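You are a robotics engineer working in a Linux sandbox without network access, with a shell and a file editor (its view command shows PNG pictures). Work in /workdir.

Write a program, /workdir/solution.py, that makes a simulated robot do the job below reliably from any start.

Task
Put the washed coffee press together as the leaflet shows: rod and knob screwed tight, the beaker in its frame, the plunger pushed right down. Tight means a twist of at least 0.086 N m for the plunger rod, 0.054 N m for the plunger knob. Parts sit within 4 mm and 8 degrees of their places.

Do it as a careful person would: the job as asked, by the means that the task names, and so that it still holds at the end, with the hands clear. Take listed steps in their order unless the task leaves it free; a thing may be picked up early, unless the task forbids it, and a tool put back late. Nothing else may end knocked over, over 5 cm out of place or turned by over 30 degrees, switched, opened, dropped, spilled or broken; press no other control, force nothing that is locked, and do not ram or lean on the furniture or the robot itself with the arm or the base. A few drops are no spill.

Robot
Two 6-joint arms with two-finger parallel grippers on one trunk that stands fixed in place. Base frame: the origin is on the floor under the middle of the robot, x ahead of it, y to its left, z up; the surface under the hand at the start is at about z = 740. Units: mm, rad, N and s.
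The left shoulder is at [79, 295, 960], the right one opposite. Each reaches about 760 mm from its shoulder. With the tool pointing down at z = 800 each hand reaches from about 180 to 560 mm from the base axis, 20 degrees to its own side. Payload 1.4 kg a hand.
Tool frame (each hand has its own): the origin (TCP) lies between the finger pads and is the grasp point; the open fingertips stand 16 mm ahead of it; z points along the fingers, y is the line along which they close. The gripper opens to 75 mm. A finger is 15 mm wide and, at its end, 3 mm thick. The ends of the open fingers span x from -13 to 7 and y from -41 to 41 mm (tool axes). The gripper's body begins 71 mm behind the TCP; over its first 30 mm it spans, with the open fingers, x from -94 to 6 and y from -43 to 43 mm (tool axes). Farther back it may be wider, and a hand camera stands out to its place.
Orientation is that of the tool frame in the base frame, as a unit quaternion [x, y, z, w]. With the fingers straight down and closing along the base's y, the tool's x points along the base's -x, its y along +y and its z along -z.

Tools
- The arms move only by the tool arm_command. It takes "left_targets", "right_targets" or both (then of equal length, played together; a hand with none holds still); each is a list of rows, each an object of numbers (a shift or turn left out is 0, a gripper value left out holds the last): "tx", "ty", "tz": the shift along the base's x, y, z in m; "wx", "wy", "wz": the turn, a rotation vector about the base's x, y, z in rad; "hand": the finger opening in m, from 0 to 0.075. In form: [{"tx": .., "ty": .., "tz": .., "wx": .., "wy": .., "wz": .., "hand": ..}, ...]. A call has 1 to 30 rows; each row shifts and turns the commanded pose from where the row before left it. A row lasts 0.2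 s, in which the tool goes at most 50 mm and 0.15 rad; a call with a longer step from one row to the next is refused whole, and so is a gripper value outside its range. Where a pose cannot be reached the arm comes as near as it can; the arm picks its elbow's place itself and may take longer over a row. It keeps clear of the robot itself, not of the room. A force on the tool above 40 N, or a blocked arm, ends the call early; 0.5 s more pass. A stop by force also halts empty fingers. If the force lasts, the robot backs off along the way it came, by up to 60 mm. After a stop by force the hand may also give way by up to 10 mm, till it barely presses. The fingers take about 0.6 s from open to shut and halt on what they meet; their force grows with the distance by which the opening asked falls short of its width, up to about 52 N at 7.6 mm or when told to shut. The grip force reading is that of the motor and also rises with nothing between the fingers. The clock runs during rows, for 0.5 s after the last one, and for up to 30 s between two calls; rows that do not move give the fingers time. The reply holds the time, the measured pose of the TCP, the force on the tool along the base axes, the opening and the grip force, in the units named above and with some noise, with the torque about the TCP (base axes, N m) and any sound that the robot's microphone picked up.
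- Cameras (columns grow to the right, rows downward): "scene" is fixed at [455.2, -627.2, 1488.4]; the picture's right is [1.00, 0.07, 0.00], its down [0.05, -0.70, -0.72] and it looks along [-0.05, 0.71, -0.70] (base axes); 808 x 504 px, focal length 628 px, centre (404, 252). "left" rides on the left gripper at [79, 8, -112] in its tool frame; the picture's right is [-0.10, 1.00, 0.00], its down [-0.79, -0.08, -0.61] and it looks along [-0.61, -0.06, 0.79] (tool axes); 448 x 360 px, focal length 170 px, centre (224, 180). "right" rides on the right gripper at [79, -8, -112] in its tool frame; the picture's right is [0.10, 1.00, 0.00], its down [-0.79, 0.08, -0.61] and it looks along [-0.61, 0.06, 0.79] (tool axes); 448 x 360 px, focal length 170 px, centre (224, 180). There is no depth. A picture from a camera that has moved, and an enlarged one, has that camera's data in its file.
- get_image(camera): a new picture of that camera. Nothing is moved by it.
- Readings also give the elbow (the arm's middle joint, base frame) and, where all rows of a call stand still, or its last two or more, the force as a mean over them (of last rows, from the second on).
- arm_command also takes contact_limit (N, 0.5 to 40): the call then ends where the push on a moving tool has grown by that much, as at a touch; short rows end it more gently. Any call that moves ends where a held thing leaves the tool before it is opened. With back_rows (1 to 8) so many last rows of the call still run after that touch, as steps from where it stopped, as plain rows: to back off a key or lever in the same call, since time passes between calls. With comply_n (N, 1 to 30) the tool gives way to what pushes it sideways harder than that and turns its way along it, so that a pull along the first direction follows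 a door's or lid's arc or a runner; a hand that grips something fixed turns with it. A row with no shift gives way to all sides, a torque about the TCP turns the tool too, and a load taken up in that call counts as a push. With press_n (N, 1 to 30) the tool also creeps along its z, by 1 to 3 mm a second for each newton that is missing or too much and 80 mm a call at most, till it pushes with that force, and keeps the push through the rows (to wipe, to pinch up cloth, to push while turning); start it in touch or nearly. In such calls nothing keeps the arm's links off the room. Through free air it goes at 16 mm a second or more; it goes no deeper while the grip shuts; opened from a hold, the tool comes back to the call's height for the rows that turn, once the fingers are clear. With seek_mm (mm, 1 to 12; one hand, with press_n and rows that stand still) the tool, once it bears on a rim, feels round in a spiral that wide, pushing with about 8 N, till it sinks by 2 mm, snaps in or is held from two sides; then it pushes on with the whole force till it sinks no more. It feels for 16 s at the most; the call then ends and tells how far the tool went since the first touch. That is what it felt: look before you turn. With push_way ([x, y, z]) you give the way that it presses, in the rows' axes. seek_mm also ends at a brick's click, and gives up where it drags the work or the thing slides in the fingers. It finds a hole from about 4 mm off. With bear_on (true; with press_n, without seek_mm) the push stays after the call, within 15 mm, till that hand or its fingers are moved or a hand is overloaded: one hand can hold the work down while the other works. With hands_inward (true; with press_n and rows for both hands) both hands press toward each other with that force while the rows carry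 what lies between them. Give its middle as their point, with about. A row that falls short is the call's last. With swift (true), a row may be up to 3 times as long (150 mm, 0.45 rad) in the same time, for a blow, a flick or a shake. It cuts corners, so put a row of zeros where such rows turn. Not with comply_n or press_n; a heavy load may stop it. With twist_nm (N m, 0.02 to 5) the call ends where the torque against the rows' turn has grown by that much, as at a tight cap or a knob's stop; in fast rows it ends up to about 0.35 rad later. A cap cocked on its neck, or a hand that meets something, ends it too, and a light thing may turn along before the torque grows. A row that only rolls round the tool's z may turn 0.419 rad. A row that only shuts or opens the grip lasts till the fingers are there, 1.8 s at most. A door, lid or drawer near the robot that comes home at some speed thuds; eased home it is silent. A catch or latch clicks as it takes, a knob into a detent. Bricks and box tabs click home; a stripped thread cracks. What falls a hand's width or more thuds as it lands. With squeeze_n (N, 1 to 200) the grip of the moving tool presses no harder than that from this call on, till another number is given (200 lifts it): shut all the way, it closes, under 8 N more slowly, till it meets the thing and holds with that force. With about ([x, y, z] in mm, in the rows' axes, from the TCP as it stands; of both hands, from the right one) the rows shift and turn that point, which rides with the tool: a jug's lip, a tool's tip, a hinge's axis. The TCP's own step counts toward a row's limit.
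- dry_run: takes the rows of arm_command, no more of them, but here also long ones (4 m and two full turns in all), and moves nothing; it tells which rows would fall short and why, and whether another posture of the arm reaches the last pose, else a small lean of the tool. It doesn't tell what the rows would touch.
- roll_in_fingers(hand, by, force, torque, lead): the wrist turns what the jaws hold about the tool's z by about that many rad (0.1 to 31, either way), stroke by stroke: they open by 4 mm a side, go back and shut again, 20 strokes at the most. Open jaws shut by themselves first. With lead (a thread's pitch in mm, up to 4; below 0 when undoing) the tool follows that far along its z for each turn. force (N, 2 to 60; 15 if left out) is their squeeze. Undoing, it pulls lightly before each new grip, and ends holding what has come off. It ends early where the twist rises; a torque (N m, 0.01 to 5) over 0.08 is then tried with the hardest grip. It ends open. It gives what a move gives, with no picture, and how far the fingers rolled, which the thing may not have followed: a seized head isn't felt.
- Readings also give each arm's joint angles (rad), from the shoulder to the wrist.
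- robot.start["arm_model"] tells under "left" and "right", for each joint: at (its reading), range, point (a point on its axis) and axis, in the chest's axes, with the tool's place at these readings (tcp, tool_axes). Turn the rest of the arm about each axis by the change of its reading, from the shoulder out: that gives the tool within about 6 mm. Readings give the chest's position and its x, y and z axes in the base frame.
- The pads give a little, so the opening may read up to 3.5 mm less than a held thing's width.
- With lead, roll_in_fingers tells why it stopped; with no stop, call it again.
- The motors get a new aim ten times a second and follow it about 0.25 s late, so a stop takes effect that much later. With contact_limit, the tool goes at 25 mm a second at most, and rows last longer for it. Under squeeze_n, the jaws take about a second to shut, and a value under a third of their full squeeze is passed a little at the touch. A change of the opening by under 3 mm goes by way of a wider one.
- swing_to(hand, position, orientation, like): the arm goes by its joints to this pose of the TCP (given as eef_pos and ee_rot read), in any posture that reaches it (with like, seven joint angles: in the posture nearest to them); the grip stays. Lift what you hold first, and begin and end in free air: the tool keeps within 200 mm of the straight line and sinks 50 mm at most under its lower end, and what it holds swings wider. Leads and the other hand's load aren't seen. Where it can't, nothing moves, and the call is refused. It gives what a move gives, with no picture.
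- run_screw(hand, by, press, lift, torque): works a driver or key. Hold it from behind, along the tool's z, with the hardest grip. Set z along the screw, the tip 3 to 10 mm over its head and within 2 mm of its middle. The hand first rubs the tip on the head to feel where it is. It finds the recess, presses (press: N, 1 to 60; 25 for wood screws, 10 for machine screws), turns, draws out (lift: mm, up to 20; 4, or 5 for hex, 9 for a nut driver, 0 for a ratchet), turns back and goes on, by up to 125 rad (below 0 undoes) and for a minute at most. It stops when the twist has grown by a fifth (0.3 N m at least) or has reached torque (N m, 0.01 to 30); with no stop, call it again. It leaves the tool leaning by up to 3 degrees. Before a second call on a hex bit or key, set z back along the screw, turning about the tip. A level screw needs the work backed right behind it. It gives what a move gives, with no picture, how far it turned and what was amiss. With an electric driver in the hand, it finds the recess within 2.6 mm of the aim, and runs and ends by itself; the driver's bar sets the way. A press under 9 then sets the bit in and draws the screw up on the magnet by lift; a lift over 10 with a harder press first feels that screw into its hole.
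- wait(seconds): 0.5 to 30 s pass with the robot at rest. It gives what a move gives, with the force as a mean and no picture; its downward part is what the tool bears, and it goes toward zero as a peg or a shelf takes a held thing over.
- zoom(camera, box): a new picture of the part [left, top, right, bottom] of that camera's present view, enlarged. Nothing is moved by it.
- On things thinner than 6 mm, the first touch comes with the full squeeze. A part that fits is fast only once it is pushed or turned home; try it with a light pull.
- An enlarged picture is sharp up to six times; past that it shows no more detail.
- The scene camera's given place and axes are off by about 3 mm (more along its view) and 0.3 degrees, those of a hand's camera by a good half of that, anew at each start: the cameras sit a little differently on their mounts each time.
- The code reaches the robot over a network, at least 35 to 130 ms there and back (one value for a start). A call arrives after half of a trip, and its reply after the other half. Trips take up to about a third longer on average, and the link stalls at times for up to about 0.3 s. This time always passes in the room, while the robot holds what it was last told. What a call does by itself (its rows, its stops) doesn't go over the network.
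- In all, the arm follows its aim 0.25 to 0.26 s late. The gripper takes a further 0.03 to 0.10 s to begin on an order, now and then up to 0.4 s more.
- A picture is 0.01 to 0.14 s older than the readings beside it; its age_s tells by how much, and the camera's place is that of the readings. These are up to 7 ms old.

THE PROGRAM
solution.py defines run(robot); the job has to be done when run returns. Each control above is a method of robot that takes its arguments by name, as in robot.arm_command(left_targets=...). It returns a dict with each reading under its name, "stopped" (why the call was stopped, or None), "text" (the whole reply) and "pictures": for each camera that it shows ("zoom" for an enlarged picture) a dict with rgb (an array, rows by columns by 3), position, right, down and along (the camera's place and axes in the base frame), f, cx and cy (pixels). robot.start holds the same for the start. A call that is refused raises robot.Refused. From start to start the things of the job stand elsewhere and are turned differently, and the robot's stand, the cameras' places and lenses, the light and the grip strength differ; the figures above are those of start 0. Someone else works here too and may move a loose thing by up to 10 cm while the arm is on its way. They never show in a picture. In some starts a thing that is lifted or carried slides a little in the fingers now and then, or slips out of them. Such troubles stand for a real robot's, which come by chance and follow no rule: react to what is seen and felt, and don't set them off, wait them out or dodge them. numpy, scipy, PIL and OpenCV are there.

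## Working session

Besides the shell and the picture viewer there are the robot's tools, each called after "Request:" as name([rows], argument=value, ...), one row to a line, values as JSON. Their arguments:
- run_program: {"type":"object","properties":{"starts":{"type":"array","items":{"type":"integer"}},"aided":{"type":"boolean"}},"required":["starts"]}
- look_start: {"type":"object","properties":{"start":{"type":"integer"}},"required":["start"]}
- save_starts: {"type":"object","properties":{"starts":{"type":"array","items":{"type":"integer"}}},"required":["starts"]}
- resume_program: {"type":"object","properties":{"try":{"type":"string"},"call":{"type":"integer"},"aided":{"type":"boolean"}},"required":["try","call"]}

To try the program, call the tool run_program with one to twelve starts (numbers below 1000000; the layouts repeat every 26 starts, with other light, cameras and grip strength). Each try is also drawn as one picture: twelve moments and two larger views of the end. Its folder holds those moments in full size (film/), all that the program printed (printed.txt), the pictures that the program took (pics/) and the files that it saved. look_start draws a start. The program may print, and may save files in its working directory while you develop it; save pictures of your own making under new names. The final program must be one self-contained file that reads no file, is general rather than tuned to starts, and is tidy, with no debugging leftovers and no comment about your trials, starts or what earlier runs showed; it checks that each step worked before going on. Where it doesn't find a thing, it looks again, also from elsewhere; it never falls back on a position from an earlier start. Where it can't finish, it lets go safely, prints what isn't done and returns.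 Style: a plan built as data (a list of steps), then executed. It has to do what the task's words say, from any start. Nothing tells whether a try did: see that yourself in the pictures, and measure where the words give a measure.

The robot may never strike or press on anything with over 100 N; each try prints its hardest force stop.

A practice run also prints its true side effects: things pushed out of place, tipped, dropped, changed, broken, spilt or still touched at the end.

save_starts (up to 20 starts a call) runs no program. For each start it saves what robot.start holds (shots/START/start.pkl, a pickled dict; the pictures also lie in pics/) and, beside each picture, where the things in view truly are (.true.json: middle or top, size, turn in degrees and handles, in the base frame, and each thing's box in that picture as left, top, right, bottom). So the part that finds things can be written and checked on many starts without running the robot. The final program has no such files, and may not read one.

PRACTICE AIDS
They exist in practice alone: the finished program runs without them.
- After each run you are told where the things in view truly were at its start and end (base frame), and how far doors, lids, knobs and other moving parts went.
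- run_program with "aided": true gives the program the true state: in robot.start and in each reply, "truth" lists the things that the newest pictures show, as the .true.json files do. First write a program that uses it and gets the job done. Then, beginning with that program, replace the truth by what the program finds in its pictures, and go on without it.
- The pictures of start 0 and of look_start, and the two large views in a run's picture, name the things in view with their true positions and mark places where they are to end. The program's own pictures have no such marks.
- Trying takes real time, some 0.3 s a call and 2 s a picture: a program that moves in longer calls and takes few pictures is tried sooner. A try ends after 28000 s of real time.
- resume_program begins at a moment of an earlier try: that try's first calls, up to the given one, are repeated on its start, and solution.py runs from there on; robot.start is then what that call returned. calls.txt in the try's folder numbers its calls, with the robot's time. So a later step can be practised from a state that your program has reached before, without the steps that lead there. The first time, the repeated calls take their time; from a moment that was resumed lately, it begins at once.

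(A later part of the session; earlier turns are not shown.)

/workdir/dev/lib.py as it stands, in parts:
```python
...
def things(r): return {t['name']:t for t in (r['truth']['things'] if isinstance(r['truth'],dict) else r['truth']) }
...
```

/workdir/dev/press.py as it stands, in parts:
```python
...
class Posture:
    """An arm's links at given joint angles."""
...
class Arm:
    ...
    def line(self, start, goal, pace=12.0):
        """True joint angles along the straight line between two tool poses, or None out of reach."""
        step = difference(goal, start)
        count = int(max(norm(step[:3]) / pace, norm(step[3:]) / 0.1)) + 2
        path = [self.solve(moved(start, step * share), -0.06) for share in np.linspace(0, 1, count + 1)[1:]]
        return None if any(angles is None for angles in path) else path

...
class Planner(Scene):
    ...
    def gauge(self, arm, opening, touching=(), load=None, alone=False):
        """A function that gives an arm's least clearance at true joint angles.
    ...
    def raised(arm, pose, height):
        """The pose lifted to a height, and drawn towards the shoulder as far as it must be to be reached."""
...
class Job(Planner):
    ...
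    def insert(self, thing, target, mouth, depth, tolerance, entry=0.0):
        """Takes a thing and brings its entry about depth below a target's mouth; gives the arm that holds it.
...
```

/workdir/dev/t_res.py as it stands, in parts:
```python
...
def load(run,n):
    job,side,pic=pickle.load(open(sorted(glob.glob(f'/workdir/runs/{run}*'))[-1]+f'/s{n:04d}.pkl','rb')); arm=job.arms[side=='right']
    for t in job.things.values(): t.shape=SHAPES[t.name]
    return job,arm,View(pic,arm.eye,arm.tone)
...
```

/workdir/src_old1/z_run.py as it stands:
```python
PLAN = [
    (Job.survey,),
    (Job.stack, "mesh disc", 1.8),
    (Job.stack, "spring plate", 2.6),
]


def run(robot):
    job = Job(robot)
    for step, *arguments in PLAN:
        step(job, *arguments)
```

```bash
cd /workdir; cat src/g_plan.py src/h_job.py src/z_run.py
```

```text
# ---------------------------------------------------------------- choosing poses and ways

def gap_to_columns(balls, columns):
    if not len(columns):
        return np.inf
    out = norm(balls[:, None, :2] - columns[:, :2], axis=2) - columns[:, 2]
    up = balls[:, 2:3] - columns[:, 3]
    return (np.hypot(np.maximum(out, 0), np.maximum(up, 0)) + np.minimum(np.maximum(out, up), 0) - balls[:, 3:]).min()


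def lifted(pose, height):
    return frame(Z * height) @ pose


class Planner(Scene):
    """Finds poses and ways that keep the arms clear of the things and of each other."""

    def gauge(self, arm, opening, touching=(), load=None, alone=False):
        """A function that gives an arm's least clearance at true joint angles.

        The fingers and the load (a thing and its pose in the hand) may meet the things in touching, and then
        the table and the board too. With alone, the other arm is taken to be out of the way.
        """
        others = [column for thing in self.standing(touching) for column in thing.columns()]
        near = [column for thing in touching if not thing.holder for column in thing.columns()]
        for_links, for_fingers = np.array(others + near + self.board), np.array(others + ([] if touching else self.board))
        other = self.other(arm)
        facing = np.vstack(other.balls(other.home if alone else other.true_angles, other.opening)[:2])
        if other.held and not alone:
            facing = np.vstack([facing, np.c_[apply(other.held.pose, other.held.balls()[:, :3]), other.held.balls()[:, 3]]])
        if load:
            carried = np.c_[apply(load[1], load[0].balls()[:, :3]), load[0].balls()[:, 3]]

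        def gap(angles):
            links, fingers, tool = arm.balls(angles, opening)
            if load:
                fingers = np.vstack([fingers, np.c_[apply(tool, carried[:, :3]), carried[:, 3]]])
            both = np.vstack([links, fingers])
            low = links if touching else both
            trunk = np.maximum(both[6:, 0] - 110, both[6:, 2] - 1030) - both[6:, 3]
            apart = norm(both[:, None, :3] - facing[:, :3], axis=2) - both[:, 3:] - facing[:, 3]
            return min(gap_to_columns(links, for_links), gap_to_columns(fingers, for_fingers),
                       (low[:, 2] - low[:, 3]).min() - TABLE, trunk.min(), apart.min() - 10)
        return gap

    @staticmethod
    def strain(angles):
        """How awkward joint angles are."""
        return (0.3 * angles[5] ** 2 + angles[4] ** 2 + 2 * max(0, 1.1 - angles[2]) ** 2
                + 4 * max(0, abs(angles[3]) - 1.15) ** 2)

    def stance(self, arm, tool, centre, gap, shifts=(0, 25, 55)):
        """The best turn of a tool pose about the upright through centre, as (cost, pose); no pose if none fits.

        The pose must also fit when lifted by the shifts.
        """
        radial = np.arctan2(*(centre - arm.base)[1::-1]) - heading(tool)
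        best = np.inf, None
        for swing in np.linspace(-1.5, 1.5, 21):
            pose = spun(tool, centre, Z * (radial + swing))
            path = [arm.solve(lifted(pose, shift), 0.05) for shift in shifts]
            if any(angles is None for angles in path) or max(map(self.strain, path)) > best[0]:
                continue
            room = min(map(gap, path))
            cost = max(map(self.strain, path)) + 12 / max(room, 1)
            if room > 3 and cost < best[0]:
                best = cost, pose
        return best

    @staticmethod
    def sweep(arm, tool, centre, gap):
        """The longest clear clockwise stroke of a tool pose about the upright through centre, as (angle, first pose)."""
        radial = np.arctan2(*(centre - arm.base)[1::-1]) - heading(tool)
        best, first = (0.0, None), None
        for swing in np.linspace(1.6, -1.6, 17):
            angles = arm.solve(spun(tool, centre, Z * (radial + swing)), 0.06)
            if angles is None or angles[2] < 0.8 or gap(angles) < 8:
                first = None
                continue
            first = swing if first is None else first
            if first - swing > best[0]:
                best = first - swing, spun(tool, centre, Z * (radial + first))
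        return best

    @staticmethod
    def raised(arm, pose, height):
        """The pose lifted to a height, and drawn towards the shoulder as far as it must be to be reached."""
        pose = lifted(pose, max(0, height - pose[2, 3]))
        inward = unit((arm.base - pose[:3, 3]) * [1, 1, 0])
        for shift in range(0, 200, 10):
            for lean in (0, 0.15, 0.3):
                nearer = moved(pose, np.r_[inward * shift, np.cross(Z, inward) * lean * (shift > 0)])
                if arm.solve(nearer, 0.03) is not None:
                    return nearer
        return pose

    def route(self, arm, goal):
        """True joint angles that lead up, across and down to a tool pose, or None."""
        gap = self.gauge(arm, arm.opening, load=arm.held and (arm.held, arm.held.local))
        start, end = arm.tool, arm.solve(goal, -0.06)
        if end is None:
            return None
        floor, best = min(gap(arm.true_angles), gap(end), 15) - 4, (8, None)
        for height in (0, 860, 910, 960, 1010, 1060, 1110):
            tops = [self.raised(arm, pose, height) for pose in (start, goal)]
            up, down = arm.line(start, tops[0], 25), arm.line(goal, tops[1], 25)
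            if up is None or down is None:
                continue
            count = int(max(abs(down[-1] - up[-1]) / [.06, .06, .07, .1, .1, .12])) + 2
            across = list(np.linspace(up[-1], down[-1], count + 1)[1:])
            room = min(map(gap, across))
            if room > best[0] and min(map(gap, up + down)) > floor:
                best = room, up + across + down[-2::-1] + [end]
                if room > 35:
                    break
        return best[1]

    def travel(self, arm, goal):
        path = self.route(arm, goal)
        if path is None:
            self.retire(self.other(arm))
            path = self.route(arm, goal)
        if path is None:
            raise Trouble(f"no free way for the {arm.side} arm")
        arm.follow(path)
        arm.anchor()

    def retire(self, arm):
        """Takes an arm back to its own side."""
        if abs(arm.true_angles - arm.home).max() > 0.15:
            path = self.route(arm, Posture(arm.base, arm.home).tool)
            if path is None:
                raise Trouble(f"no free way back for the {arm.side} arm")
            arm.follow(path)

    def lookout(self, arm, points, things, across=None, tilts=(0.55, 0.75, 0.95, 1.15, 1.3)):
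        """A tool pose from which an arm's camera sees points on the things, if it can be at right angles to across."""
        centre, other = points.mean(0), self.other(arm)
        gap, back = self.gauge(arm, arm.opening), inv(other.tool)
        solids = [([x, y, 0], [(0, radius, 0, top)]) for thing in self.standing(things) for x, y, radius, top in thing.columns()]
        radial, best = np.arctan2(*(centre - arm.base)[1::-1]), (np.inf, None)
        for swing, tilt, distance in product(np.linspace(-1.2, 1.2, 13), tilts, (200, 240, 290, 350)):
            axes = pointing(centre, radial + swing, tilt)[:3, :3]
            sight = axes @ unit(Z - 0.1 * X)
            eye = centre - sight * distance
            pose = frame(eye - axes @ arm.lens[:3, 3], axes)
            angles = arm.solve(pose, 0.05)
            if angles is None:
                continue
            cost = distance / 200 + 0.3 * self.strain(angles) + 4 * (tilt - 0.8) ** 2
            if across is not None:
                cost += 3 * (unit(sight[:2]) @ unit(across[:2])) ** 2
            if cost < best[0]:
                hidden = [hidden_by_hand(other.opening, apply(back, points), apply(back, eye))]
                hidden += [hidden_by_solids(solid, points - origin, eye - origin, 3) for origin, solid in solids]
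                room = gap(angles)
                cost += 4 * np.any(hidden, 0).mean() + 15 / max(room, 1)
                if room > 20 and cost < best[0]:
                    best = cost, pose
        if best[1] is None:
            raise Trouble(f"the {arm.side} camera finds no place to look from")
        return best[1]

    def free_place(self, thing):
        """A place among the parts, and so on the table, that is roomy and near both arms."""
        others = self.standing([thing])
        columns = np.array([column for other in others for column in other.columns()] + self.board)
        hull = cv2.convexHull(np.float32([other.foot[:2] for other in self.standing()]))
        grid = [place for place in product(range(250, 600, 8), range(-300, 301, 8)) if cv2.pointPolygonTest(hull, place, True) > -25]
        places = np.array([thing.foot[:2], *grid])
        gaps = norm(places[:, None] - columns[:, :2], axis=2) - columns[:, 2]
        crowding = np.maximum(np.where(columns[:, 3] > TABLE + 50, 100, 60) - gaps, 0).max(1)
        reach = np.array([norm(places - arm.base[:2], axis=1) for arm in self.arms])
        cost = (crowding / 20) ** 2 + (np.maximum(reach.max(0) - 440, 0) / 30) ** 2 + 100 * (gaps.min(1) < 42)
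        cost[0] -= 0.7
        return np.r_[places[cost.argmin()], TABLE]


# ---------------------------------------------------------------- handling the parts

@dataclass
class Grip:
    """How a part is held: at which height and how far ahead of the TCP, how wide it is there, how hard."""
    height: float
    ahead: float
    width: float
    force: float
    opening: float = OPEN
    tilts: tuple = (0.26, 0.4, 0.55, 0.7, 0.1)


GRIPS = {
    "cross plate": Grip(12.5, 10, 8, 25, opening=34),
    "mesh disc": Grip(0.5, 9, 60, 15),
    "spring plate": Grip(1.5, 9, 59, 15),
    "rod": Grip(128, 2, 6, 200, opening=30),
    "lid": Grip(32, 9, 18.4, 25, opening=44, tilts=(0.4, 0.55, 0.26, 0.7)),
    "knob": Grip(12.5, 8, 26.4, 35, opening=52),
    "plunger": Grip(158.5, 5, 26.4, 200, opening=52, tilts=(0.55, 0.7, 0.4, 0.9, 1.1, 1.25)),
    "beaker": Grip(85, 4, 66, 35, tilts=(1.27,)),
}
SURVEY = ((310, 140, 1010, -0.2, 0.3), (340, 200, 1010, -0.3, 0.75), (320, 260, 1000, 0.2, 0.45),
          (330, 60, 980, -0.5, 0.6), (400, 230, 980, -0.7, 0.5), (260, 200, 980, -0.5, 0.1))


class Job(Planner):
    """The steps of the job."""

    def seek(self, things, enough=1.4):
        """Looks over the table from one place after another till all the things have been seen well."""
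        for round_, (x, y, z, yaw, tilt) in enumerate(SURVEY):
            for arm in self.arms:
                if arm.held or all(thing.merit > enough for thing in things) and (round_ > 0 or self.board):
                    continue
                self.retire(self.other(arm))
                self.travel(arm, pointing([x, y * arm.outward, z], yaw * arm.outward, tilt))
                for box in TILES:
                    view = self.snap(arm, box)
                    for thing in self.standing(things):
                        self.track(arm, view, thing)
                    self.spot(arm, view, [thing for thing in things if thing.merit > enough], 70)
                    self.spot(arm, view, [thing for thing in things if thing.merit <= enough])
                    if self.things["frame"].known and self.things["frame"].handle is None:
                        view.pose = arm.eye
                        self.find_handle(view)
        missing = [thing.name for thing in things if not thing.known]
        if missing:
            raise Trouble("could not find the " + ", the ".join(missing))

    def survey(self):
        self.seek(list(self.things.values()))
        mesh, rod = (self.things[name].foot for name in ("mesh disc", "rod"))
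        self.board = [(*place[:2], 62, TABLE + 8) for place in np.linspace(mesh, rod, 4)]
        self.board += [(*self.things[name].foot[:2], 26, TABLE + 18) for name in ("mesh disc", "spring plate")]

    # ---- taking and leaving

    def grasp(self, thing, foot, tilt):
        """A tool pose that holds the thing, were its foot there; it is still to be turned about the upright."""
        grip = GRIPS[thing.name]
        return pointing(foot + Z * grip.height, 0, tilt) @ frame(-Z * grip.ahead)

    def choose_grasp(self, thing, goal, near=()):
        """The arm and tool pose that best take the thing, and then can put its foot at the goal."""
        grip, best = GRIPS[thing.name], (np.inf, None, None)
        for arm, (rank, tilt) in product(self.arms, enumerate(grip.tilts)):
            if arm.held or 0.3 * rank > best[0]:
                continue
            tool = self.grasp(thing, thing.foot, tilt)
            cost, pose = self.stance(arm, tool, thing.foot, self.gauge(arm, grip.opening, [thing], alone=True))
            if cost + 0.3 * rank < best[0]:
                gap = self.gauge(arm, grip.width + 10, [thing, *near], (thing, inv(tool) @ frame(thing.foot)), alone=True)
                cost += 0.3 * rank + self.stance(arm, self.grasp(thing, goal, tilt), goal, gap, (0, 30))[0]
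                best = min(best, (cost, arm, pose), key=lambda choice: choice[0])
        if best[1] is None:
            raise Trouble(f"no way to take the {thing.name}")
        return best[1:]

    def relocate(self, arm, thing):
        """Searches for a thing that is not where it was: first from where the arm is, then over the whole table."""
        thing.merit = 0.0
        if not self.spot(arm, self.snap(arm, [74, 0, 374, 241]), [thing], 130):
            thing.known = False
            self.seek([thing], 0.7)

    def pick(self, thing, goal, near=()):
        """Takes a thing up so that it can be brought to the goal; gives the arm that holds it."""
        grip = GRIPS[thing.name]
        for _ in range(5):
            if thing.holder:
                return thing.holder
            arm, pose = self.choose_grasp(thing, goal, near)
            offset = inv(frame(thing.foot)) @ pose
            self.retire(self.other(arm))
            arm.grip(grip.opening)
            self.travel(arm, lifted(pose, 55))
            if not self.look(arm, thing)[0]:
                self.relocate(arm, thing)
                continue
            arm.glide(frame(thing.foot + Z * 12) @ offset)
            if self.look(arm, thing)[0]:
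                arm.reach(frame(thing.foot) @ offset)
                self.close_on(arm, thing)
            if not thing.holder:
                arm.grip(grip.opening)
                arm.glide(frame(thing.foot + Z * 55) @ offset)
        raise Trouble(f"could not take the {thing.name}")

    def close_on(self, arm, thing):
        """Shuts the fingers on a thing and lifts it, if it comes along."""
        grip = GRIPS[thing.name]
        arm.grip(0, grip.force)
        if not self.between(arm, thing):
            return
        local, place = inv(arm.tool) @ thing.pose, thing.foot
        local[1, 3] -= apply(local, Z * grip.height)[1]
        thing.put(local, [1.5, 0.8, 1.5, 0.02, 0.05, 0.02], arm)
        arm.held = thing
        arm.glide(lifted(arm.tool, 30), 6)
        if not self.between(arm, thing):
            arm.held = None
            thing.stand(place, 3, thing)

    @staticmethod
    def between(arm, thing):
        """Whether the fingers stand as wide as the thing."""
        return -4 < arm.opening - GRIPS[thing.name].width < 2

    def release(self, arm):
        thing = arm.held
        arm.send([arm.rest()])
        arm.grip(min(GRIPS[thing.name].width + 18, OPEN))
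        arm.held = None

    def carrying_pose(self, arm, foot, near=()):
        """The best tool pose that holds the load upright with its foot at a place."""
        thing = arm.held
        tool = spun(arm.tool, thing.foot, lean_between(thing.axis, Z))
        gap = self.gauge(arm, arm.opening + 10, [thing, *near], (thing, thing.local), alone=True)
        pose = self.stance(arm, frame(foot - thing.foot) @ tool, foot, gap, (0, 30))[1]
        if pose is None:
            raise Trouble(f"no way to bring the {thing.name} to its place")
        return pose

    def set_down(self, arm, place):
        thing = arm.held
        self.travel(arm, lifted(self.carrying_pose(arm, place), 25))
        self.look(arm, thing)
        arm.glide(frame(place - Z * 2 - thing.foot) @ spun(arm.tool, thing.foot, lean_between(thing.axis, Z)), 5, learn=False)
        place = thing.foot
        self.release(arm)
        thing.stand(place, 2, thing)
        arm.glide(lifted(arm.tool, 45))
        if not self.look(arm, thing)[0]:
            raise Trouble(f"the {thing.name} does not stand where it was put")

    # ---- putting one part on another

    def watch(self, arm, target, mouth, covered=False):
        """Measures an arm's load and its target with both cameras; a covered target need not show."""
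        thing = arm.held
        for _ in range(2):
            seen = np.array([self.look(eye, target, thing, near=target.point(mouth)) for eye in (self.other(arm), arm)]).any(0)
            if not self.between(arm, thing):
                raise Trouble(f"the {thing.name} is out of the hand")
            if seen[1] and (seen[0] or covered):
                return
            self.belief.loosen(target.index, spread(3, 0, 0) * ~seen[0])
            self.belief.loosen(thing.index, spread(3, 3, 0.1) * ~seen[1])
        raise Trouble(f"lost sight of the {thing.name} or the {target.name}")

    def align(self, arm, target, mouth, entry, tolerance, hover=9.0):
        """Holds the load so that a turn of the shoulder alone takes its entry to the target's mouth.

        Both are heights on their thing's axis. Gives how far the entry is above the mouth.
        """
        thing = arm.held
        for _ in range(12):
            self.watch(arm, target, mouth)
            point, goal = thing.point(entry), target.point(mouth)
            way, lean = arm.posture.jacobian(point)[:3, 1], lean_between(thing.axis, target.axis)
            above = (point - goal)[2]
            miss = norm(point - goal - way * above / way[2])
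            if norm(lean) > 0.04 or miss > 5 or not 3 < above < hover + 7:
                arm.glide(frame(goal + way * hover / way[2] - point) @ spun(arm.tool, point, lean), 6)
            elif miss > tolerance:
                arm.trim(point, goal, way, tolerance / 2)
            else:
                return above
        raise Trouble(f"could not line the {thing.name} up")

    def insert(self, thing, target, mouth, depth, tolerance, entry=0.0):
        """Takes a thing and brings its entry about depth below a target's mouth; gives the arm that holds it.

        The last bit is a turn of the shoulder alone: the other joints stick meanwhile, which makes that way true.
        """
        arm = self.pick(thing, target.point(mouth - entry), [target])
        watcher = self.other(arm)
        self.retire(watcher)
        self.travel(arm, lifted(self.carrying_pose(arm, target.point(mouth - entry), [target]), 30))
        self.look(arm, thing, target)
        points = np.array([target.point(mouth + up) + out for up in (-8, 0, 10, 25) for out in (0 * X, 8 * X, -8 * X, 8 * Y, -8 * Y)])
        self.travel(watcher, self.lookout(watcher, points, [target], points[0] - arm.eye[:3, 3]))
        self.orient(watcher, target)
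        for _ in range(4):
            descent = self.align(arm, target, mouth, entry, tolerance) + depth + 3
            shoulder = np.eye(6)[1] / -arm.posture.jacobian(thing.point(entry))[2, 1]
            arm.follow([arm.true_angles + shoulder * down for down in np.linspace(0, descent, 9)[1:]], learn=False)
            for again in (True, False):
                self.belief.loosen(target.index, spread(2, 0, 0))
                self.belief.loosen(thing.index, [0.5, 0.2, 0.5, 0.01, 0.03, 0.01])
                self.watch(arm, target, mouth, covered=True)
                offset = thing.point(entry) - target.point(mouth)
                if offset[2] < -0.6 * depth and norm(offset[:2]) < 7 and thing.axis[2] > 0.99:
                    target.stand(thing.point(entry), 1.5, thing)
                    return arm
                if again:
                    arm.wiggle(3)
            arm.glide(lifted(arm.tool, 14), 6)
        raise Trouble(f"the {thing.name} does not go onto the {target.name}")

    def seat(self, eyes, thing, base, height, doubt):
        """Measures how high a thing sits on a base that was just let go."""
        base.stand(base.foot, 2, base)
        thing.mount(base, height, spread(0.25, doubt, 0.01))
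        if not np.any([self.look(eye, base, thing, near=thing.foot) for eye in eyes], 0)[1]:
            raise Trouble(f"the {thing.name} is not seen on the {base.name}")
        return (thing.foot - base.foot)[2]

    @staticmethod
    def join(base, thing, height):
        base.parts.update({name: height + foot for name, foot in thing.parts.items()})
        thing.known = False

    def stroke(self, arm, centre, angle, push):
        """Turns the tool clockwise about the upright, pushing down harder towards the end; gives the twist there."""
        path = arm.arc(arm.tool, centre, -angle, 0.22)
        arm.send(arm.leads(path, np.interp(np.arange(len(path))[::-1], [3, 7], [push, 7])), swift=True)
        twist = arm.twist
        arm.send([arm.rest()])
        return twist

    # ---- the steps

    def make_room(self):
        """Stands the cross plate where both hands can work on it."""
        base = self.things["cross plate"]
        place = self.free_place(base)
        if norm(place - base.foot) > 1:
            self.set_down(self.pick(base, place), place)

    def stack(self, name, foot):
        """Lays a disc over the cross plate's stud, where its foot comes to that height."""
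        disc, base = self.things[name], self.things["cross plate"]
        arm = self.insert(disc, base, 18, 6, 0.5)
        self.release(arm)
        arm.glide(lifted(arm.tool, 45))
        if self.seat(self.arms, disc, base, foot, 2) > foot + 2.5:
            raise Trouble(f"the {name} does not lie flat")
        self.join(base, disc, foot)

    def screw(self, name, mouth, foot, tight, push):
        """Screws a part onto the plunger's upper end at mouth, till its foot is at that height and it is tight."""
        thing, base, grip = self.things[name], self.things["cross plate"], GRIPS[name]
        arm = self.insert(thing, base, mouth, 3, 0.45)
        self.retire(self.other(arm))
        self.stroke(arm, thing.point(grip.height), 1.5, 7)
        height, twists = (thing.foot - base.foot)[2], []
        base.stand(thing.foot, 2, thing)
        self.release(arm)
        thing.mount(base, height, spread(0.25, 1.5, 0.01))
        for _ in range(26):
            gap = self.gauge(arm, arm.opening, [thing, base])
            angle, pose = max((self.sweep(arm, self.grasp(thing, thing.foot, tilt), thing.foot, gap) for tilt in (0.26, 0.4)),
                              key=lambda sweep: round(sweep[0], 1))
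            offset, back = inv(frame(thing.foot)) @ pose, (heading(pose) - heading(arm.tool) + 1) % (2 * np.pi) - 1
            arm.follow(arm.arc(spun(pose, thing.foot, -Z * back), thing.foot, back, 0.22), swift=True)
            height = self.seat([arm], thing, base, height - 0.4, 1.0)
            if norm(difference(frame(thing.foot) @ offset, arm.tool)[:3]) > 2.5:
                arm.reach(frame(thing.foot) @ offset, 2.5)
            arm.grip(0, grip.force)
            if not self.between(arm, thing):
                raise Trouble(f"the fingers missed the {name}")
            twists.append(self.stroke(arm, thing.point(grip.height), angle, push))
            arm.grip(grip.width + 18)
            if height < foot + 1.5 and len(twists) > 4 and twists[-1] - np.median(twists[:6]) > 1.25 * tight:
                arm.glide(lifted(arm.tool, 45))
                self.seat([arm], thing, base, foot, 1.0)
                self.join(base, thing, foot)
                return
        raise Trouble(f"the {name} does not get tight")

    def thread_lid(self):
        """Slides the lid down the rod, as far as the hand can go, and lets it settle."""
        lid, base = self.things["lid"], self.things["cross plate"]
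        top = base.height
        arm = self.insert(lid, base, top, 10, 0.5, entry=20)
        room = (65 + GRIPS["lid"].ahead) / -arm.tool[2, 2]
        shift = base.point(top - room) - lid.point(GRIPS["lid"].height)
        arm.glide(frame(shift) @ spun(arm.tool, lid.foot, lean_between(lid.axis, Z)), 6, learn=False)
        self.release(arm)
        arm.glide(lifted(arm.tool, room + 15))
        height = self.seat(self.arms, lid, base, 10, 3)
        self.join(base, lid, height)


PLAN = [
    (Job.survey,),
    (Job.make_room,),
    (Job.stack, "mesh disc", 2.1),
    (Job.stack, "spring plate", 3.2),
    (Job.screw, "rod", 18, 7, 0.086, 17),
    (Job.thread_lid,),
    (Job.screw, "knob", 155, 146, 0.054, 13),
]


def run(robot):
    job = Job(robot)
    for step, *arguments in PLAN:
        step(job, *arguments)
```

```bash
cd /workdir; cat dev/harness.py dev/hooks.py dev/dev_solution.py dev/lg.sh dev/t_res.py dev/mock.py; cat solution.py; ls runs | tail -8
```

```text
"""Development wrapper: logs, overlays, checkpoints."""
import sys,pickle,os,traceback,time
import numpy as np,cv2
import press as P
np.set_printoptions(precision=1,suppress=True,linewidth=200)
class Rec:
    def __init__(s,robot): s.r=robot; s.n=0; s.start=robot.start; s.Refused=robot.Refused; s.last=None; s.truth={}; s.clock=0
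    def __getattr__(s,name):
        if name.startswith('__'): raise AttributeError(name)
        def f(**k):
            s.n+=1; r=getattr(s.r,name)(**k); s.last=r; s.clock=r.get('clock',s.clock)
            if r.get('truth'): s.truth.update({t['name']:t for t in r['truth']})
            if r.get('stopped'): log('STOP',r['stopped'])
            for l in r['text'].split('\n'):
                if any(w in l for w in('sound','heard','short','thud','click','crack','slid')): log('  TEXT',l[:200])
            return r
        return f
rec=None; views=[]
def log(*a): print(f'[{rec.n if rec else 0}]',*a,file=open('log.txt','a'))
def wrap(cls,name,after=None,before=None):
    f=getattr(cls,name)
    def g(s,*a,**k):
        if before: before(s,*a,**k)
        r=f(s,*a,**k)
        if after: after(r,s,*a,**k)
        return r
    setattr(cls,name,g)
fits=[]
wrap(P.View,'fit',lambda r,s,*a:fits.append((s,r)))
def draw(view,fit,col):
    if fit is None: return
    for u,w in zip(view.project(fit.points),fit.weights): cv2.circle(view.over,tuple(np.round(u*4).astype(int).tolist()),3,col if w>.4 else (255,0,0),-1,cv2.LINE_AA,2)
def flush():
    while views:
        v=views.pop(); cv2.imwrite(f'v{v.n:04d}.jpg',v.over[...,::-1],[1,92])
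def snapped(v,s,arm,box):
    flush(); v.n=rec.n; v.over=v.rgb.copy(); cv2.putText(v.over,f'{rec.n} {arm.side[0]}',(3,14),0,.5,(255,255,0)); views.append(v); cv2.imwrite(f'r{v.n:04d}.png',v.rgb[...,::-1])
    if DUMP:
        robot=s.robot; s.robot=None
        for a in s.arms: a.robot=None
        pickle.dump((s,arm.side,dict(rgb=v.rgb,f=v.focal,cx=v.centre[0]+.5,cy=v.centre[1]+.5)),open(f's{v.n:04d}.pkl','wb')); attach(s,robot)
wrap(P.Scene,'snap',snapped); DUMP=True
sur=[0]
wrap(P.Belief,'surprise',lambda r,*a:sur.__setitem__(0,r))
pre={}
def tracked(ok,s,arm,view,t):
    f=max([f for v,f in fits if f],key=lambda f:f.quality,default=None); draw(view,f,(0,255,0) if ok else (0,160,255))
    if not ok or VERBOSE: log(f'   {arm.side[0]} {t.name[:6]}',('ok' if ok else 'NO'),f'q{f.quality:.2f} n{len(f.points)} s{sur[0]:.1f}' if f else '-',f'sd{pre["sd"]:.1f}',t.foot-pre['p'] if ok else '')
def pretrack(s,arm,view,t): fits.clear(); sur[0]=-1; pre.update(p=t.foot,sd=s.doubt(arm,t)[1])
wrap(P.Scene,'track',tracked,pretrack); VERBOSE=True
def spotted(r,s,arm,view,things,roam=0):
    if things: log('   spot',arm.side[0],[(t.name[:6],*t.foot[:2].round().astype(int).tolist(),round(float(t.merit),1)) for t in r])
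wrap(P.Scene,'spot',spotted)
def attach(job,robot):
    job.robot=robot
    for a in job.arms: a.robot=robot
def save(job,i):
    robot=job.robot; attach(job,None); pickle.dump((job,i,rec.n),open(f'step{i}.pkl','wb')); attach(job,robot)
def run(robot,resume=None,stop=99,extra=None):
    global rec
    rec=Rec(robot); first=0
    if resume: job,first,rec.n=pickle.load(open(resume,'rb')); attach(job,rec)
    else: job=P.Job(rec)
    if isinstance(first,str): first=99
    try:
        for i,(step,*args) in list(enumerate(P.PLAN))[first:stop]:
            save(job,i); log('STEP',i,step.__name__,args,'t',rec.clock,time.strftime('%H:%M:%S')); step(job,*args)
        save(job,min(stop,len(P.PLAN))); log('END',rec.clock,time.strftime('%H:%M:%S'))
        if extra: extra(job)
    except Exception as e: log('FAIL',traceback.format_exc()); print(f'[{rec.n}]',repr(e))
    flush()
from harness import *
import harness as H
from press import *
D=[1,1,1,57,57,57]
wrap(Job,'choose_grasp',lambda r,s,t,*a:log('grasp',t.name,r[0].side,'tilt %.2f'%np.arccos(-r[1][2,2]),r[0].solve(r[1])*57.3))
wrap(Arm,'grip',lambda r,s,o,*a,**k:log('  grip',s.side[0],o,'->',s.opening))
wrap(Arm,'glide',lambda r,s,g,*a,**k:log('  glide',s.side[0],'miss',difference(g,s.tool)*D))
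st={}
wrap(Arm,'nudge',lambda r,s,d:log('  nudge',(d*1e3)[2:5],((s.angles-st['q'])*1e3)),lambda s,d:st.update(q=s.angles))
wrap(Arm,'wiggle',lambda r,s,d:log('wiggle'))
wrap(Planner,'travel',lambda r,s,a,g:log('  travel',a.side[0],g[:3,3],'miss',difference(g,a.tool)*D))
wrap(Job,'watch',lambda r,s,a,t,m,**k:log(' rel',a.held.foot-t.point(m),'lean',lean_between(a.held.axis,t.axis)[:2]*57.3))
wrap(Job,'align',lambda r,s,*a:log('aligned %.1f'%r))
wrap(Job,'seat',lambda r,s,e,t,b,*a:log('seat',t.name,'%.1f'%r,b.foot[:2],'off',difference(s.grasp(t,t.foot,0)@frame(Z*GRIPS[t.name].ahead),e[0].tool@frame(Z*GRIPS[t.name].ahead))[:3] if len(e)==1 else ''))
wrap(Job,'stroke',lambda r,s,a,c,ang,p:log('stroke %.1f twist %.2f'%(ang,r)))
wrap(Job,'relocate',None,lambda s,a,t:log('RELOCATE',t.name))
wrap(Job,'insert',lambda r,s,t,*a,**k:(log('inserted'),save(s,f'in{H.rec.n}')))
import sys; sys.path.insert(0,'/workdir/dev')
import harness as H, hooks
def run(robot): H.run(robot)
#!/bin/sh
# lg.sh RUN [from-call [to-call]] : the log without the routine lines
f=$(ls -d /workdir/runs/$1* | tail -1)/log.txt
awk -v a=${2:-0} -v b=${3:-99999} '{n=$1; gsub(/[][]/,"",n); if (n+0>=a && n+0<=b) print}' $f | grep -v -E "${SKIP:-^\[[0-9]+\]   +(nudge|grip|glide|travel|[lr] [a-z ]+ ok|spot)|\]  rel}" | sed -E 's/ +/ /g' | cut -c1-${W:-170}
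import sys,glob,pickle; sys.path.insert(0,'/workdir/dev')
from press import *
np.set_printoptions(precision=2,suppress=True,linewidth=200)
def load(run,n):
    job,side,pic=pickle.load(open(sorted(glob.glob(f'/workdir/runs/{run}*'))[-1]+f'/s{n:04d}.pkl','rb')); arm=job.arms[side=='right']
    for t in job.things.values(): t.shape=SHAPES[t.name]
    return job,arm,View(pic,arm.eye,arm.tone)
if __name__=='__main__':
  for a in sys.argv[2:]:
    run,n=a.split(':'); job,arm,v=load(run,int(n)); t=job.things[sys.argv[1]]
    cov,ac=job.doubt(arm,t); f=v.fit(t.stack,t.pose,4*cov+np.diag(spread(.5,.5,.005)**2),3,job.cover(t))
    R=np.kron(np.eye(2),v.pose[:3,:3].T); k=np.array([1,1,1,57,57,57])
    print(a,arm.side,'q%.2f'%f.quality,'res',R@difference(f.pose,t.pose)*k,'sd fit',np.sqrt(np.diag(R@f.covariance@R.T))*k,'sd prior',np.sqrt(np.diag(R@cov@R.T))*k,'dist %.0f'%norm(t.foot-v.eye))
"""Plans offline from true layouts, with an ideal robot."""
import pickle,glob,json,sys
import press as P; from press import *
from vis import true_base
SHORT={'cross plate':'cross','mesh disc':'mesh','spring plate':'spring'}
def layout(s):
    th={}
    for f in glob.glob(f'/workdir/shots/{s}/**/*.true.json',recursive=True):
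        d=json.load(open(f)); th.update({t['name']:t for t in (d['things'] if isinstance(d,dict) else d)})
    return th
class Fake:
    class Refused(Exception): pass
def make(s):
    r=Fake(); r.start=pickle.load(open(f'/workdir/shots/{s}/start.pkl','rb')); job=Job(r); th=layout(s)
    for n,t in job.things.items():
        t.put(frame([*true_base(th,SHORT.get(n,n))[:2],TABLE+t.shape.rest]),spread(.3,.1,.003)); t.merit=2
    a=np.radians(th['press frame']['yaw']); job.things['frame'].handle=np.array([np.cos(a),np.sin(a),0])
    job.seek=lambda *a:None; job.survey()
    for arm in job.arms: arm.note(arm.home)
    return job
import sys; sys.path.insert(0,'/workdir/dev')
import harness as H, hooks
def run(robot): H.run(robot,'/workdir/runs/025_start4/step2.pkl')
023_start4
024_start4
024_start7
024_start9
025_start4
025_start7
025_start9
026_start4
```

View /workdir/start0/pics/000_scene.png

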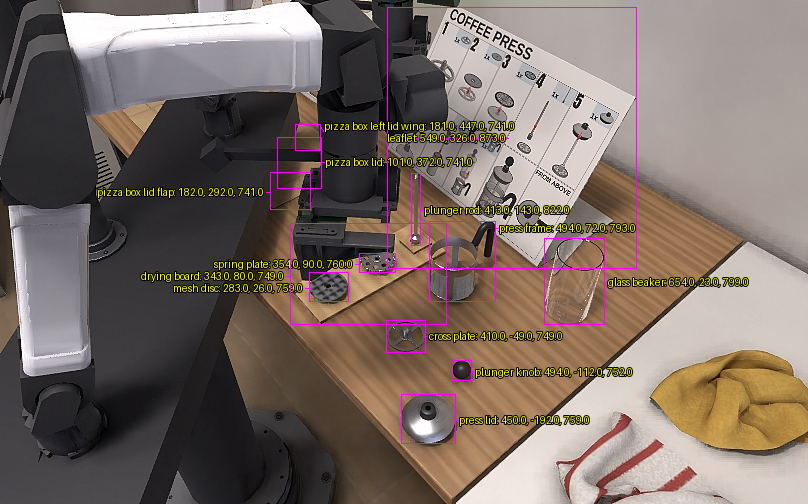

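```bash
cd /workdir; SKIP=nudge dev/lg.sh 026_start4 119 230 | head -120; ls runs/026_start4 | head -30; tail -5 runs/026_start4/calls.txt
```

```text
[119] r cross ok q0.52 n118 s0.6 sd1.3 [-0.2 -0.2 -0. ]
[119] r spring ok q0.61 n285 s0.6 sd0.5 [-0.2 0.2 0. ]
[119] seat spring plate 3.4 [356.2 -11.2] off 
[119] STEP 4 screw ['rod', 18, 7, 0.086, 17] t 203.1 19:47:27
[119] grasp rod left tilt 0.26 [-19.9 38.9 75. 51.2 -0. -0. ]
[121] grip l 30 -> 30.0
[123] travel l [486.4 145.8 932.9] miss [ 2.1 -1.4 -0.9 0.2 0.2 -0.2]
[124] l rod ok q0.45 n205 s1.2 sd2.2 [ 0.1 -0.1 -0. ]
[125] glide l miss [-2.8 0.2 -3.9 0.3 0.5 -0.2]
[126] l rod ok q0.43 n205 s1.6 sd1.5 [ 0. -0.1 -0. ]
[127] glide l miss [-2.6 0.2 -2.5 0.2 0.4 -0.2]
[128] glide l miss [-1.3 -0.4 -0.7 -0.1 0.2 -0.1]
[135] grip l 0 -> 4.5
[136] glide l miss [ 0.5 -0.9 5.9 -0.2 -0.6 -0.1]
[138] travel l [355.9 -11.2 918.3] miss [-0.1 1.5 -0.9 0.4 -0.1 -0.5]
[139] l rod ok q0.71 n142 s1.5 sd3.4 [-0.3 -0.1 -1.4]
[139] l cross ok q0.55 n403 s2.3 sd1.9 [-0.2 -0.1 -0. ]
[142] travel r [310.4 -44.9 853.8] miss [ 2.2 1.7 3.2 0.4 -0.8 0.6]
[143] r frame ok q0.56 n224 s0.6 sd5.3 [0.1 0. 0. ]
[143] r cross ok q0.56 n425 s2.3 sd0.8 [0.3 0.6 0. ]
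[143] r lid ok q0.53 n83 s2.4 sd0.8 [-0.1 -0.5 -0. ]
[144] r cross ok q0.57 n424 s1.4 sd0.2 [ 0. 0.2 -0. ]
[144] r rod ok q0.54 n91 s2.2 sd2.3 [-0.1 0.4 -1.2]
[145] l cross ok q0.54 n449 s2.1 sd2.5 [-0.2 0.5 0. ]
[145] l rod ok q0.71 n136 s1.3 sd0.5 [ 0.1 -0.1 -0.2]
[145] rel [-53.5 312.6 145.3] lean [-0.5 6.5]
[148] glide l miss [ 0.6 -1.4 0.7 -0.2 0.1 -0.1]
[149] r cross NO q0.53 n423 s5.0 sd0.1 
[149] r rod ok q0.50 n78 s0.7 sd1.5 [-0.3 0.1 -0.8]
[150] l cross ok q0.55 n355 s2.0 sd1.3 [-0. -0.2 0. ]
[150] l rod ok q0.48 n88 s0.6 sd0.4 [ 0. -0.1 0. ]
[150] rel [1.7 2. 7.4] lean [-0.2 -0. ]
[157] r cross NO q0.45 n422 s7.0 sd0.1 
[157] r rod ok q0.50 n77 s1.3 sd1.0 [-0.5 -0.2 -0.7]
[158] l cross ok q0.55 n365 s1.6 sd0.8 [-0. -0.2 -0. ]
[158] l rod ok q0.56 n84 s0.6 sd0.4 [-0. -0. 0.]
[158] rel [ 2.6 -2.7 7.2] lean [ 0.7 -0.1]
[158] aligned 7.2
[160] r cross ok q0.53 n396 s2.4 sd2.0 [-2.4 -2.4 -0. ]
[160] r rod ok q0.55 n78 s0.8 sd1.9 [-0.2 -0.3 -0.1]
[161] l cross ok q0.62 n331 s4.3 sd0.9 [ 0.6 0.6 -0. ]
[161] l rod ok q0.57 n92 s0.4 sd1.1 [-0.1 -0.1 0. ]
[161] rel [-0.5 0.4 -1.1] lean [-0. -1.]
[162] wiggle
[163] r cross ok q0.54 n393 s1.9 sd2.0 [-1. -0.7 -0. ]
[163] r rod ok q0.58 n78 s0.7 sd1.9 [0.2 0. 0.2]
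[164] l cross ok q0.61 n315 s2.3 sd0.6 [ 0.3 0.2 -0. ]
[164] l rod ok q0.56 n92 s0.6 sd1.1 [-0.1 -0. 0. ]
[164] rel [-0.5 0.3 -1.1] lean [-0.1 -1.1]
[165] glide l miss [-3. -0.1 -1.8 0. 0.1 -0.2]
[166] r cross ok q0.52 n424 s2.2 sd0.2 [-0.1 0. -0. ]
[166] r rod ok q0.56 n79 s2.1 sd1.3 [-0.6 -0.2 -1.6]
[167] l cross ok q0.56 n368 s2.0 sd1.0 [ 0. -0. -0.]
[167] l rod ok q0.53 n85 s0.2 sd0.7 [-0. -0. 0.]
[167] rel [ 1. -0.9 13.6] lean [-0.1 -1.2]
[171] r cross ok q0.52 n425 s2.4 sd0.1 [-0.1 0. -0. ]
[171] r rod ok q0.55 n77 s0.7 sd1.0 [-0. -0. -0.3]
[172] l cross ok q0.54 n395 s2.1 sd0.8 [-0. -0.1 -0. ]
[172] l rod ok q0.56 n84 s0.3 sd0.6 [-0. -0. 0.]
[172] rel [ 3.9 -5.3 13.8] lean [ 0.5 -0.8]
[179] r cross ok q0.52 n425 s3.0 sd0.1 [-0.1 0. -0. ]
[179] r rod ok q0.51 n77 s1.2 sd0.9 [-0.1 -0.3 -0.5]
[180] l cross ok q0.54 n393 s2.4 sd0.7 [ 0. -0.1 -0. ]
[180] l rod ok q0.55 n84 s0.3 sd0.5 [-0. -0. -0.]
[180] rel [ 3.7 -5.1 13.6] lean [ 0.5 -0.8]
[187] r cross ok q0.52 n424 s3.6 sd0.1 [-0.2 0. -0. ]
[187] r rod ok q0.53 n77 s0.8 sd1.0 [-0. 0.3 -0.3]
[188] l cross ok q0.55 n369 s1.6 sd0.8 [-0. -0.1 0. ]
[188] l rod ok q0.57 n84 s0.4 sd0.5 [-0. -0. 0.]
[188] rel [ 3. -3.7 11.6] lean [ 0.3 -0.9]
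[190] r cross ok q0.53 n423 s3.5 sd0.1 [-0.1 0.1 -0. ]
[190] r rod ok q0.58 n75 s0.7 sd0.5 [-0.1 0.2 -0.1]
[191] l cross ok q0.55 n375 s1.4 sd0.4 [-0. -0.1 -0. ]
[191] l rod ok q0.54 n84 s0.3 sd0.4 [-0. 0. -0.]
[191] rel [ 3.6 -3.7 11.6] lean [ 0.3 -0.8]
[191] aligned 11.6
[193] r cross ok q0.54 n395 s1.8 sd2.0 [-1. -0.8 -0. ]
[193] r rod ok q0.63 n78 s0.3 sd1.9 [-0. -0.2 -0.1]
[194] l cross ok q0.61 n325 s2.6 sd0.9 [ 0.3 0.3 -0. ]
[194] l rod ok q0.57 n94 s0.5 sd1.1 [-0. -0. 0.]
[194] rel [-0.6 0.5 -1. ] lean [-0.9 -2. ]
[195] wiggle
[196] r cross ok q0.53 n394 s1.8 sd2.0 [-0.5 -0.3 -0. ]
[196] r rod ok q0.61 n78 s0.8 sd1.9 [ 0.3 0. -0.1]
[197] l cross ok q0.61 n319 s2.1 sd0.6 [ 0.2 0.3 -0. ]
[197] l rod ok q0.57 n92 s0.5 sd1.1 [-0.1 -0. 0. ]
[197] rel [-0.5 0.5 -0.9] lean [-0.8 -2.2]
[198] glide l miss [-2.1 -1. 3.2 -0.1 0. -0.3]
[199] r cross ok q0.51 n424 s1.9 sd0.2 [-0.1 0. -0. ]
[199] r rod ok q0.58 n78 s2.0 sd1.2 [-0.7 -0.1 -1.4]
[200] l cross ok q0.57 n359 s2.2 sd0.9 [ 0. -0. -0.]
[200] l rod ok q0.46 n87 s0.3 sd0.7 [-0. -0. 0.]
[200] rel [-0.2 0.4 8.9] lean [-0.9 -2.3]
[201] glide l miss [-2.7 -3.2 5. -0.6 -0.1 -0.4]
[202] r cross ok q0.52 n424 s2.0 sd0.1 [-0.1 0.1 -0. ]
[202] r rod ok q0.59 n78 s1.3 sd1.3 [-0.5 -0.1 -1. ]
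[203] l cross ok q0.57 n338 s2.0 sd0.9 [-0. -0.1 -0. ]
[203] l rod ok q0.50 n86 s0.3 sd0.5 [-0. -0. -0.]
[203] rel [4.1 0.6 3.3] lean [-0.6 -0.3]
[210] r cross ok q0.52 n421 s2.2 sd0.1 [-0.1 0. -0. ]
[210] r rod ok q0.58 n77 s1.4 sd1.1 [-0.6 -0.3 -0.8]
[211] l cross ok q0.59 n329 s3.2 sd0.8 [-0. -0. -0.]
[211] l rod ok q0.49 n90 s0.3 sd0.5 [-0. -0. -0.]
[211] rel [-0.2 -2.6 3.3] lean [ 0.2 -1.2]
[218] r cross ok q0.52 n419 s2.6 sd0.1 [-0.1 0. -0. ]
[218] r rod ok q0.54 n77 s1.0 sd0.9 [-0. -0. -0.3]
[219] l cross ok q0.60 n323 s1.2 sd0.7 [-0. -0.1 -0. ]
[219] l rod ok q0.48 n88 s0.2 sd0.4 [-0. -0. 0.]
[219] rel [ 1.3 -1.6 3.4] lean [-0. -0.9]
[219] aligned 3.4
[221] r cross ok q0.53 n381 s2.0 sd2.0 [-2.2 -0. -0. ]
[221] r rod ok q0.68 n99 s0.6 sd1.9 [ 0.2 -0.1 -0.1]
[222] l cross ok q0.62 n305 s2.6 sd0.8 [ 0.2 0.3 -0. ]
[222] l rod ok q0.60 n106 s0.4 sd0.9 [-0. -0. 0.]
[222] rel [ 0.4 0.7 -4.2] lean [-0.8 -1.5]
[222] inserted
[222] FAIL Traceback (most recent call last):
calls.txt
film
film.png
log.txt
pics
printed.txt
r0035.png
r0037.png
r0046.png
r0049.png
r0050.png
r0051.png
r0053.png
r0054.png
r0059.png
r0060.png
r0067.png
r0068.png
r0073.png
r0074.png
r0076.png
r0077.png
r0081.png
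r0082.png
r0087.png
r0089.png
r0095.png
r0098.png
r0099.png
r0100.png
218 331.2 s zoom
219 331.6 s zoom
220 334.8 s arm_command
221 334.8 s zoom
222 335.6 s zoom
```

```bash
cd /workdir; cat > tmp/t1.py <<'E'
import sys; sys.path.insert(0,'/workdir/dev')
from press import *
import pickle
np.set_printoptions(precision=2,suppress=True,linewidth=200)
job,i,n=pickle.load(open('/workdir/runs/026_start4/stepin222.pkl','rb'))
arm=job.arms[1]; print(arm.tool, arm.true_angles); print(job.arms[0].tool)
for t in job.things.values(): print(t.name,t.known,t.foot)
gap=job.gauge(arm,arm.opening); goal=Posture(arm.base,arm.home).tool; start=arm.tool
print(gap(arm.true_angles),gap(arm.home))
for height in (0, 860, 910, 960, 1010, 1060, 1110):
    tops = [job.raised(arm, pose, height) for pose in (start, goal)]
    up, down = arm.line(start, tops[0], 25), arm.line(goal, tops[1], 25)
    if up is None or down is None: print(height,'none'); continue
    across = list(np.linspace(up[-1], down[-1], 14)[1:])
    print(height,np.array([gap(a) for a in up]).round(),np.array([gap(a) for a in across]).round())
E
python3 tmp/t1.py; cat dev/t_plot.py | head -40
```

```text
[[ -0.3   -0.69   0.65 306.6 ]
 [ -0.29   0.72   0.63 -46.78]
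 [ -0.91   0.    -0.42 850.7 ]
 [  0.     0.     0.     1.  ]] [ 0.82  0.12  2.84 -0.95  0.04  0.02]
[[ -0.97   0.02   0.23 355.97]
 [  0.02   1.     0.   -15.49]
 [ -0.23   0.01  -0.97 885.  ]
 [  0.     0.     0.     1.  ]]
cross plate True [350.58 -13.71 740.  ]
mesh disc False [358.74 -10.78 741.03]
spring plate False [356.17 -10.38 742.95]
rod True [350.58 -13.71 753.44]
lid True [ 348.56 -136.73  740.47]
knob True [ 398.37 -223.62  739.98]
frame True [488.55  11.3  739.88]
beaker True [ 489.65 -131.96  740.02]
-5.164166212451725 62.67880056681702
0 [-5. -5.] [  6.  -5. -27. -32. -14.   9.  16.  22.  36.  55.  74.  56.  63.]
860 [-10. -14.] [ -1.  -8. -29. -31. -11.  13.  13.  21.  36.  56.  72.  54.  63.]
910 [-19. -31. -38. -32.] [-22. -14. -13. -10.   4.   3.  10.  23.  41.  62.  61.  48.  63.]
960 [-22. -35. -35. -34. -35. -34.] [-17.  -7.  -5.   5.   6.   8.  17.  32.  49.  62.  53.  45.  63.]
1010 [-23. -37. -32. -34. -32. -31. -29. -19.] [-16.   3.   6.  16.  18.  21.  29.  41.  57.  56.  49.  49.  63.]
1060 [-24. -37. -32. -35. -34. -28. -25. -19.  -3.   1.] [ 3.  7. 12. 18. 30. 35. 44. 57. 60. 59. 70. 81. 93.]
1110 [-25. -38. -33. -35. -34. -30. -23. -16.   3.   1.   6.  11.] [ 11.  14.  24.  33.  38.  49.  64.  81.  89.  97. 106. 115. 124.]
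import sys; sys.path.insert(0,'/workdir/dev')
from mock import *
def canvas():
    im=np.full((420,330,3),255,np.uint8); return im
def px(p): return (int(165-p[1]*.38),int(400-p[0]*.5*.76-60+60))
def draw(job,s,extra=()):
    im=np.full((300,380,3),255,np.uint8); f=lambda p:(int(190-p[1]*.4),int(295-p[0]*.4))
    for a in job.arms: cv2.circle(im,f(a.base),5,(0,0,0),-1)
    for x,y,r,t in job.board: cv2.circle(im,f((x,y)),int(r*.4),(200,220,240),-1)
    for n,t in job.things.items():
        for x,y,r,top in t.columns(): cv2.circle(im,f((x,y)),int(r*.4),(0,0,200) if top>800 else (0,140,0),1)
        cv2.putText(im,n[:2],f(t.foot+[-6,12,0]),0,.35,(0,0,0))
    th=layout(s)
    if 'leaflet' in th:
        l=th['leaflet']; c=np.array([v for v in l.values() if isinstance(v,list) and len(v)==3][0]); a=np.radians(l['yaw']); cv2.drawMarker(im,f(c),(200,0,0),0,8)
    for p in extra: cv2.drawMarker(im,f(p),(200,0,200),1,10,2)
    cv2.putText(im,str(s),(5,15),0,.5,(0,0,0)); cv2.rectangle(im,(0,0),(379,299),(0,0,0)); return im
def sheet(ims,cols=4):
    while len(ims)%cols: ims.append(0*ims[0]+255)
    cv2.imwrite('/workdir/tmp/a.png',np.vstack([np.hstack(ims[i:i+cols]) for i in range(0,len(ims),cols)]))
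if __name__=='__main__':
    sheet([draw(make(s),s) for s in range(13)]); print(layout(4)['leaflet'], list(layout(4)))
```

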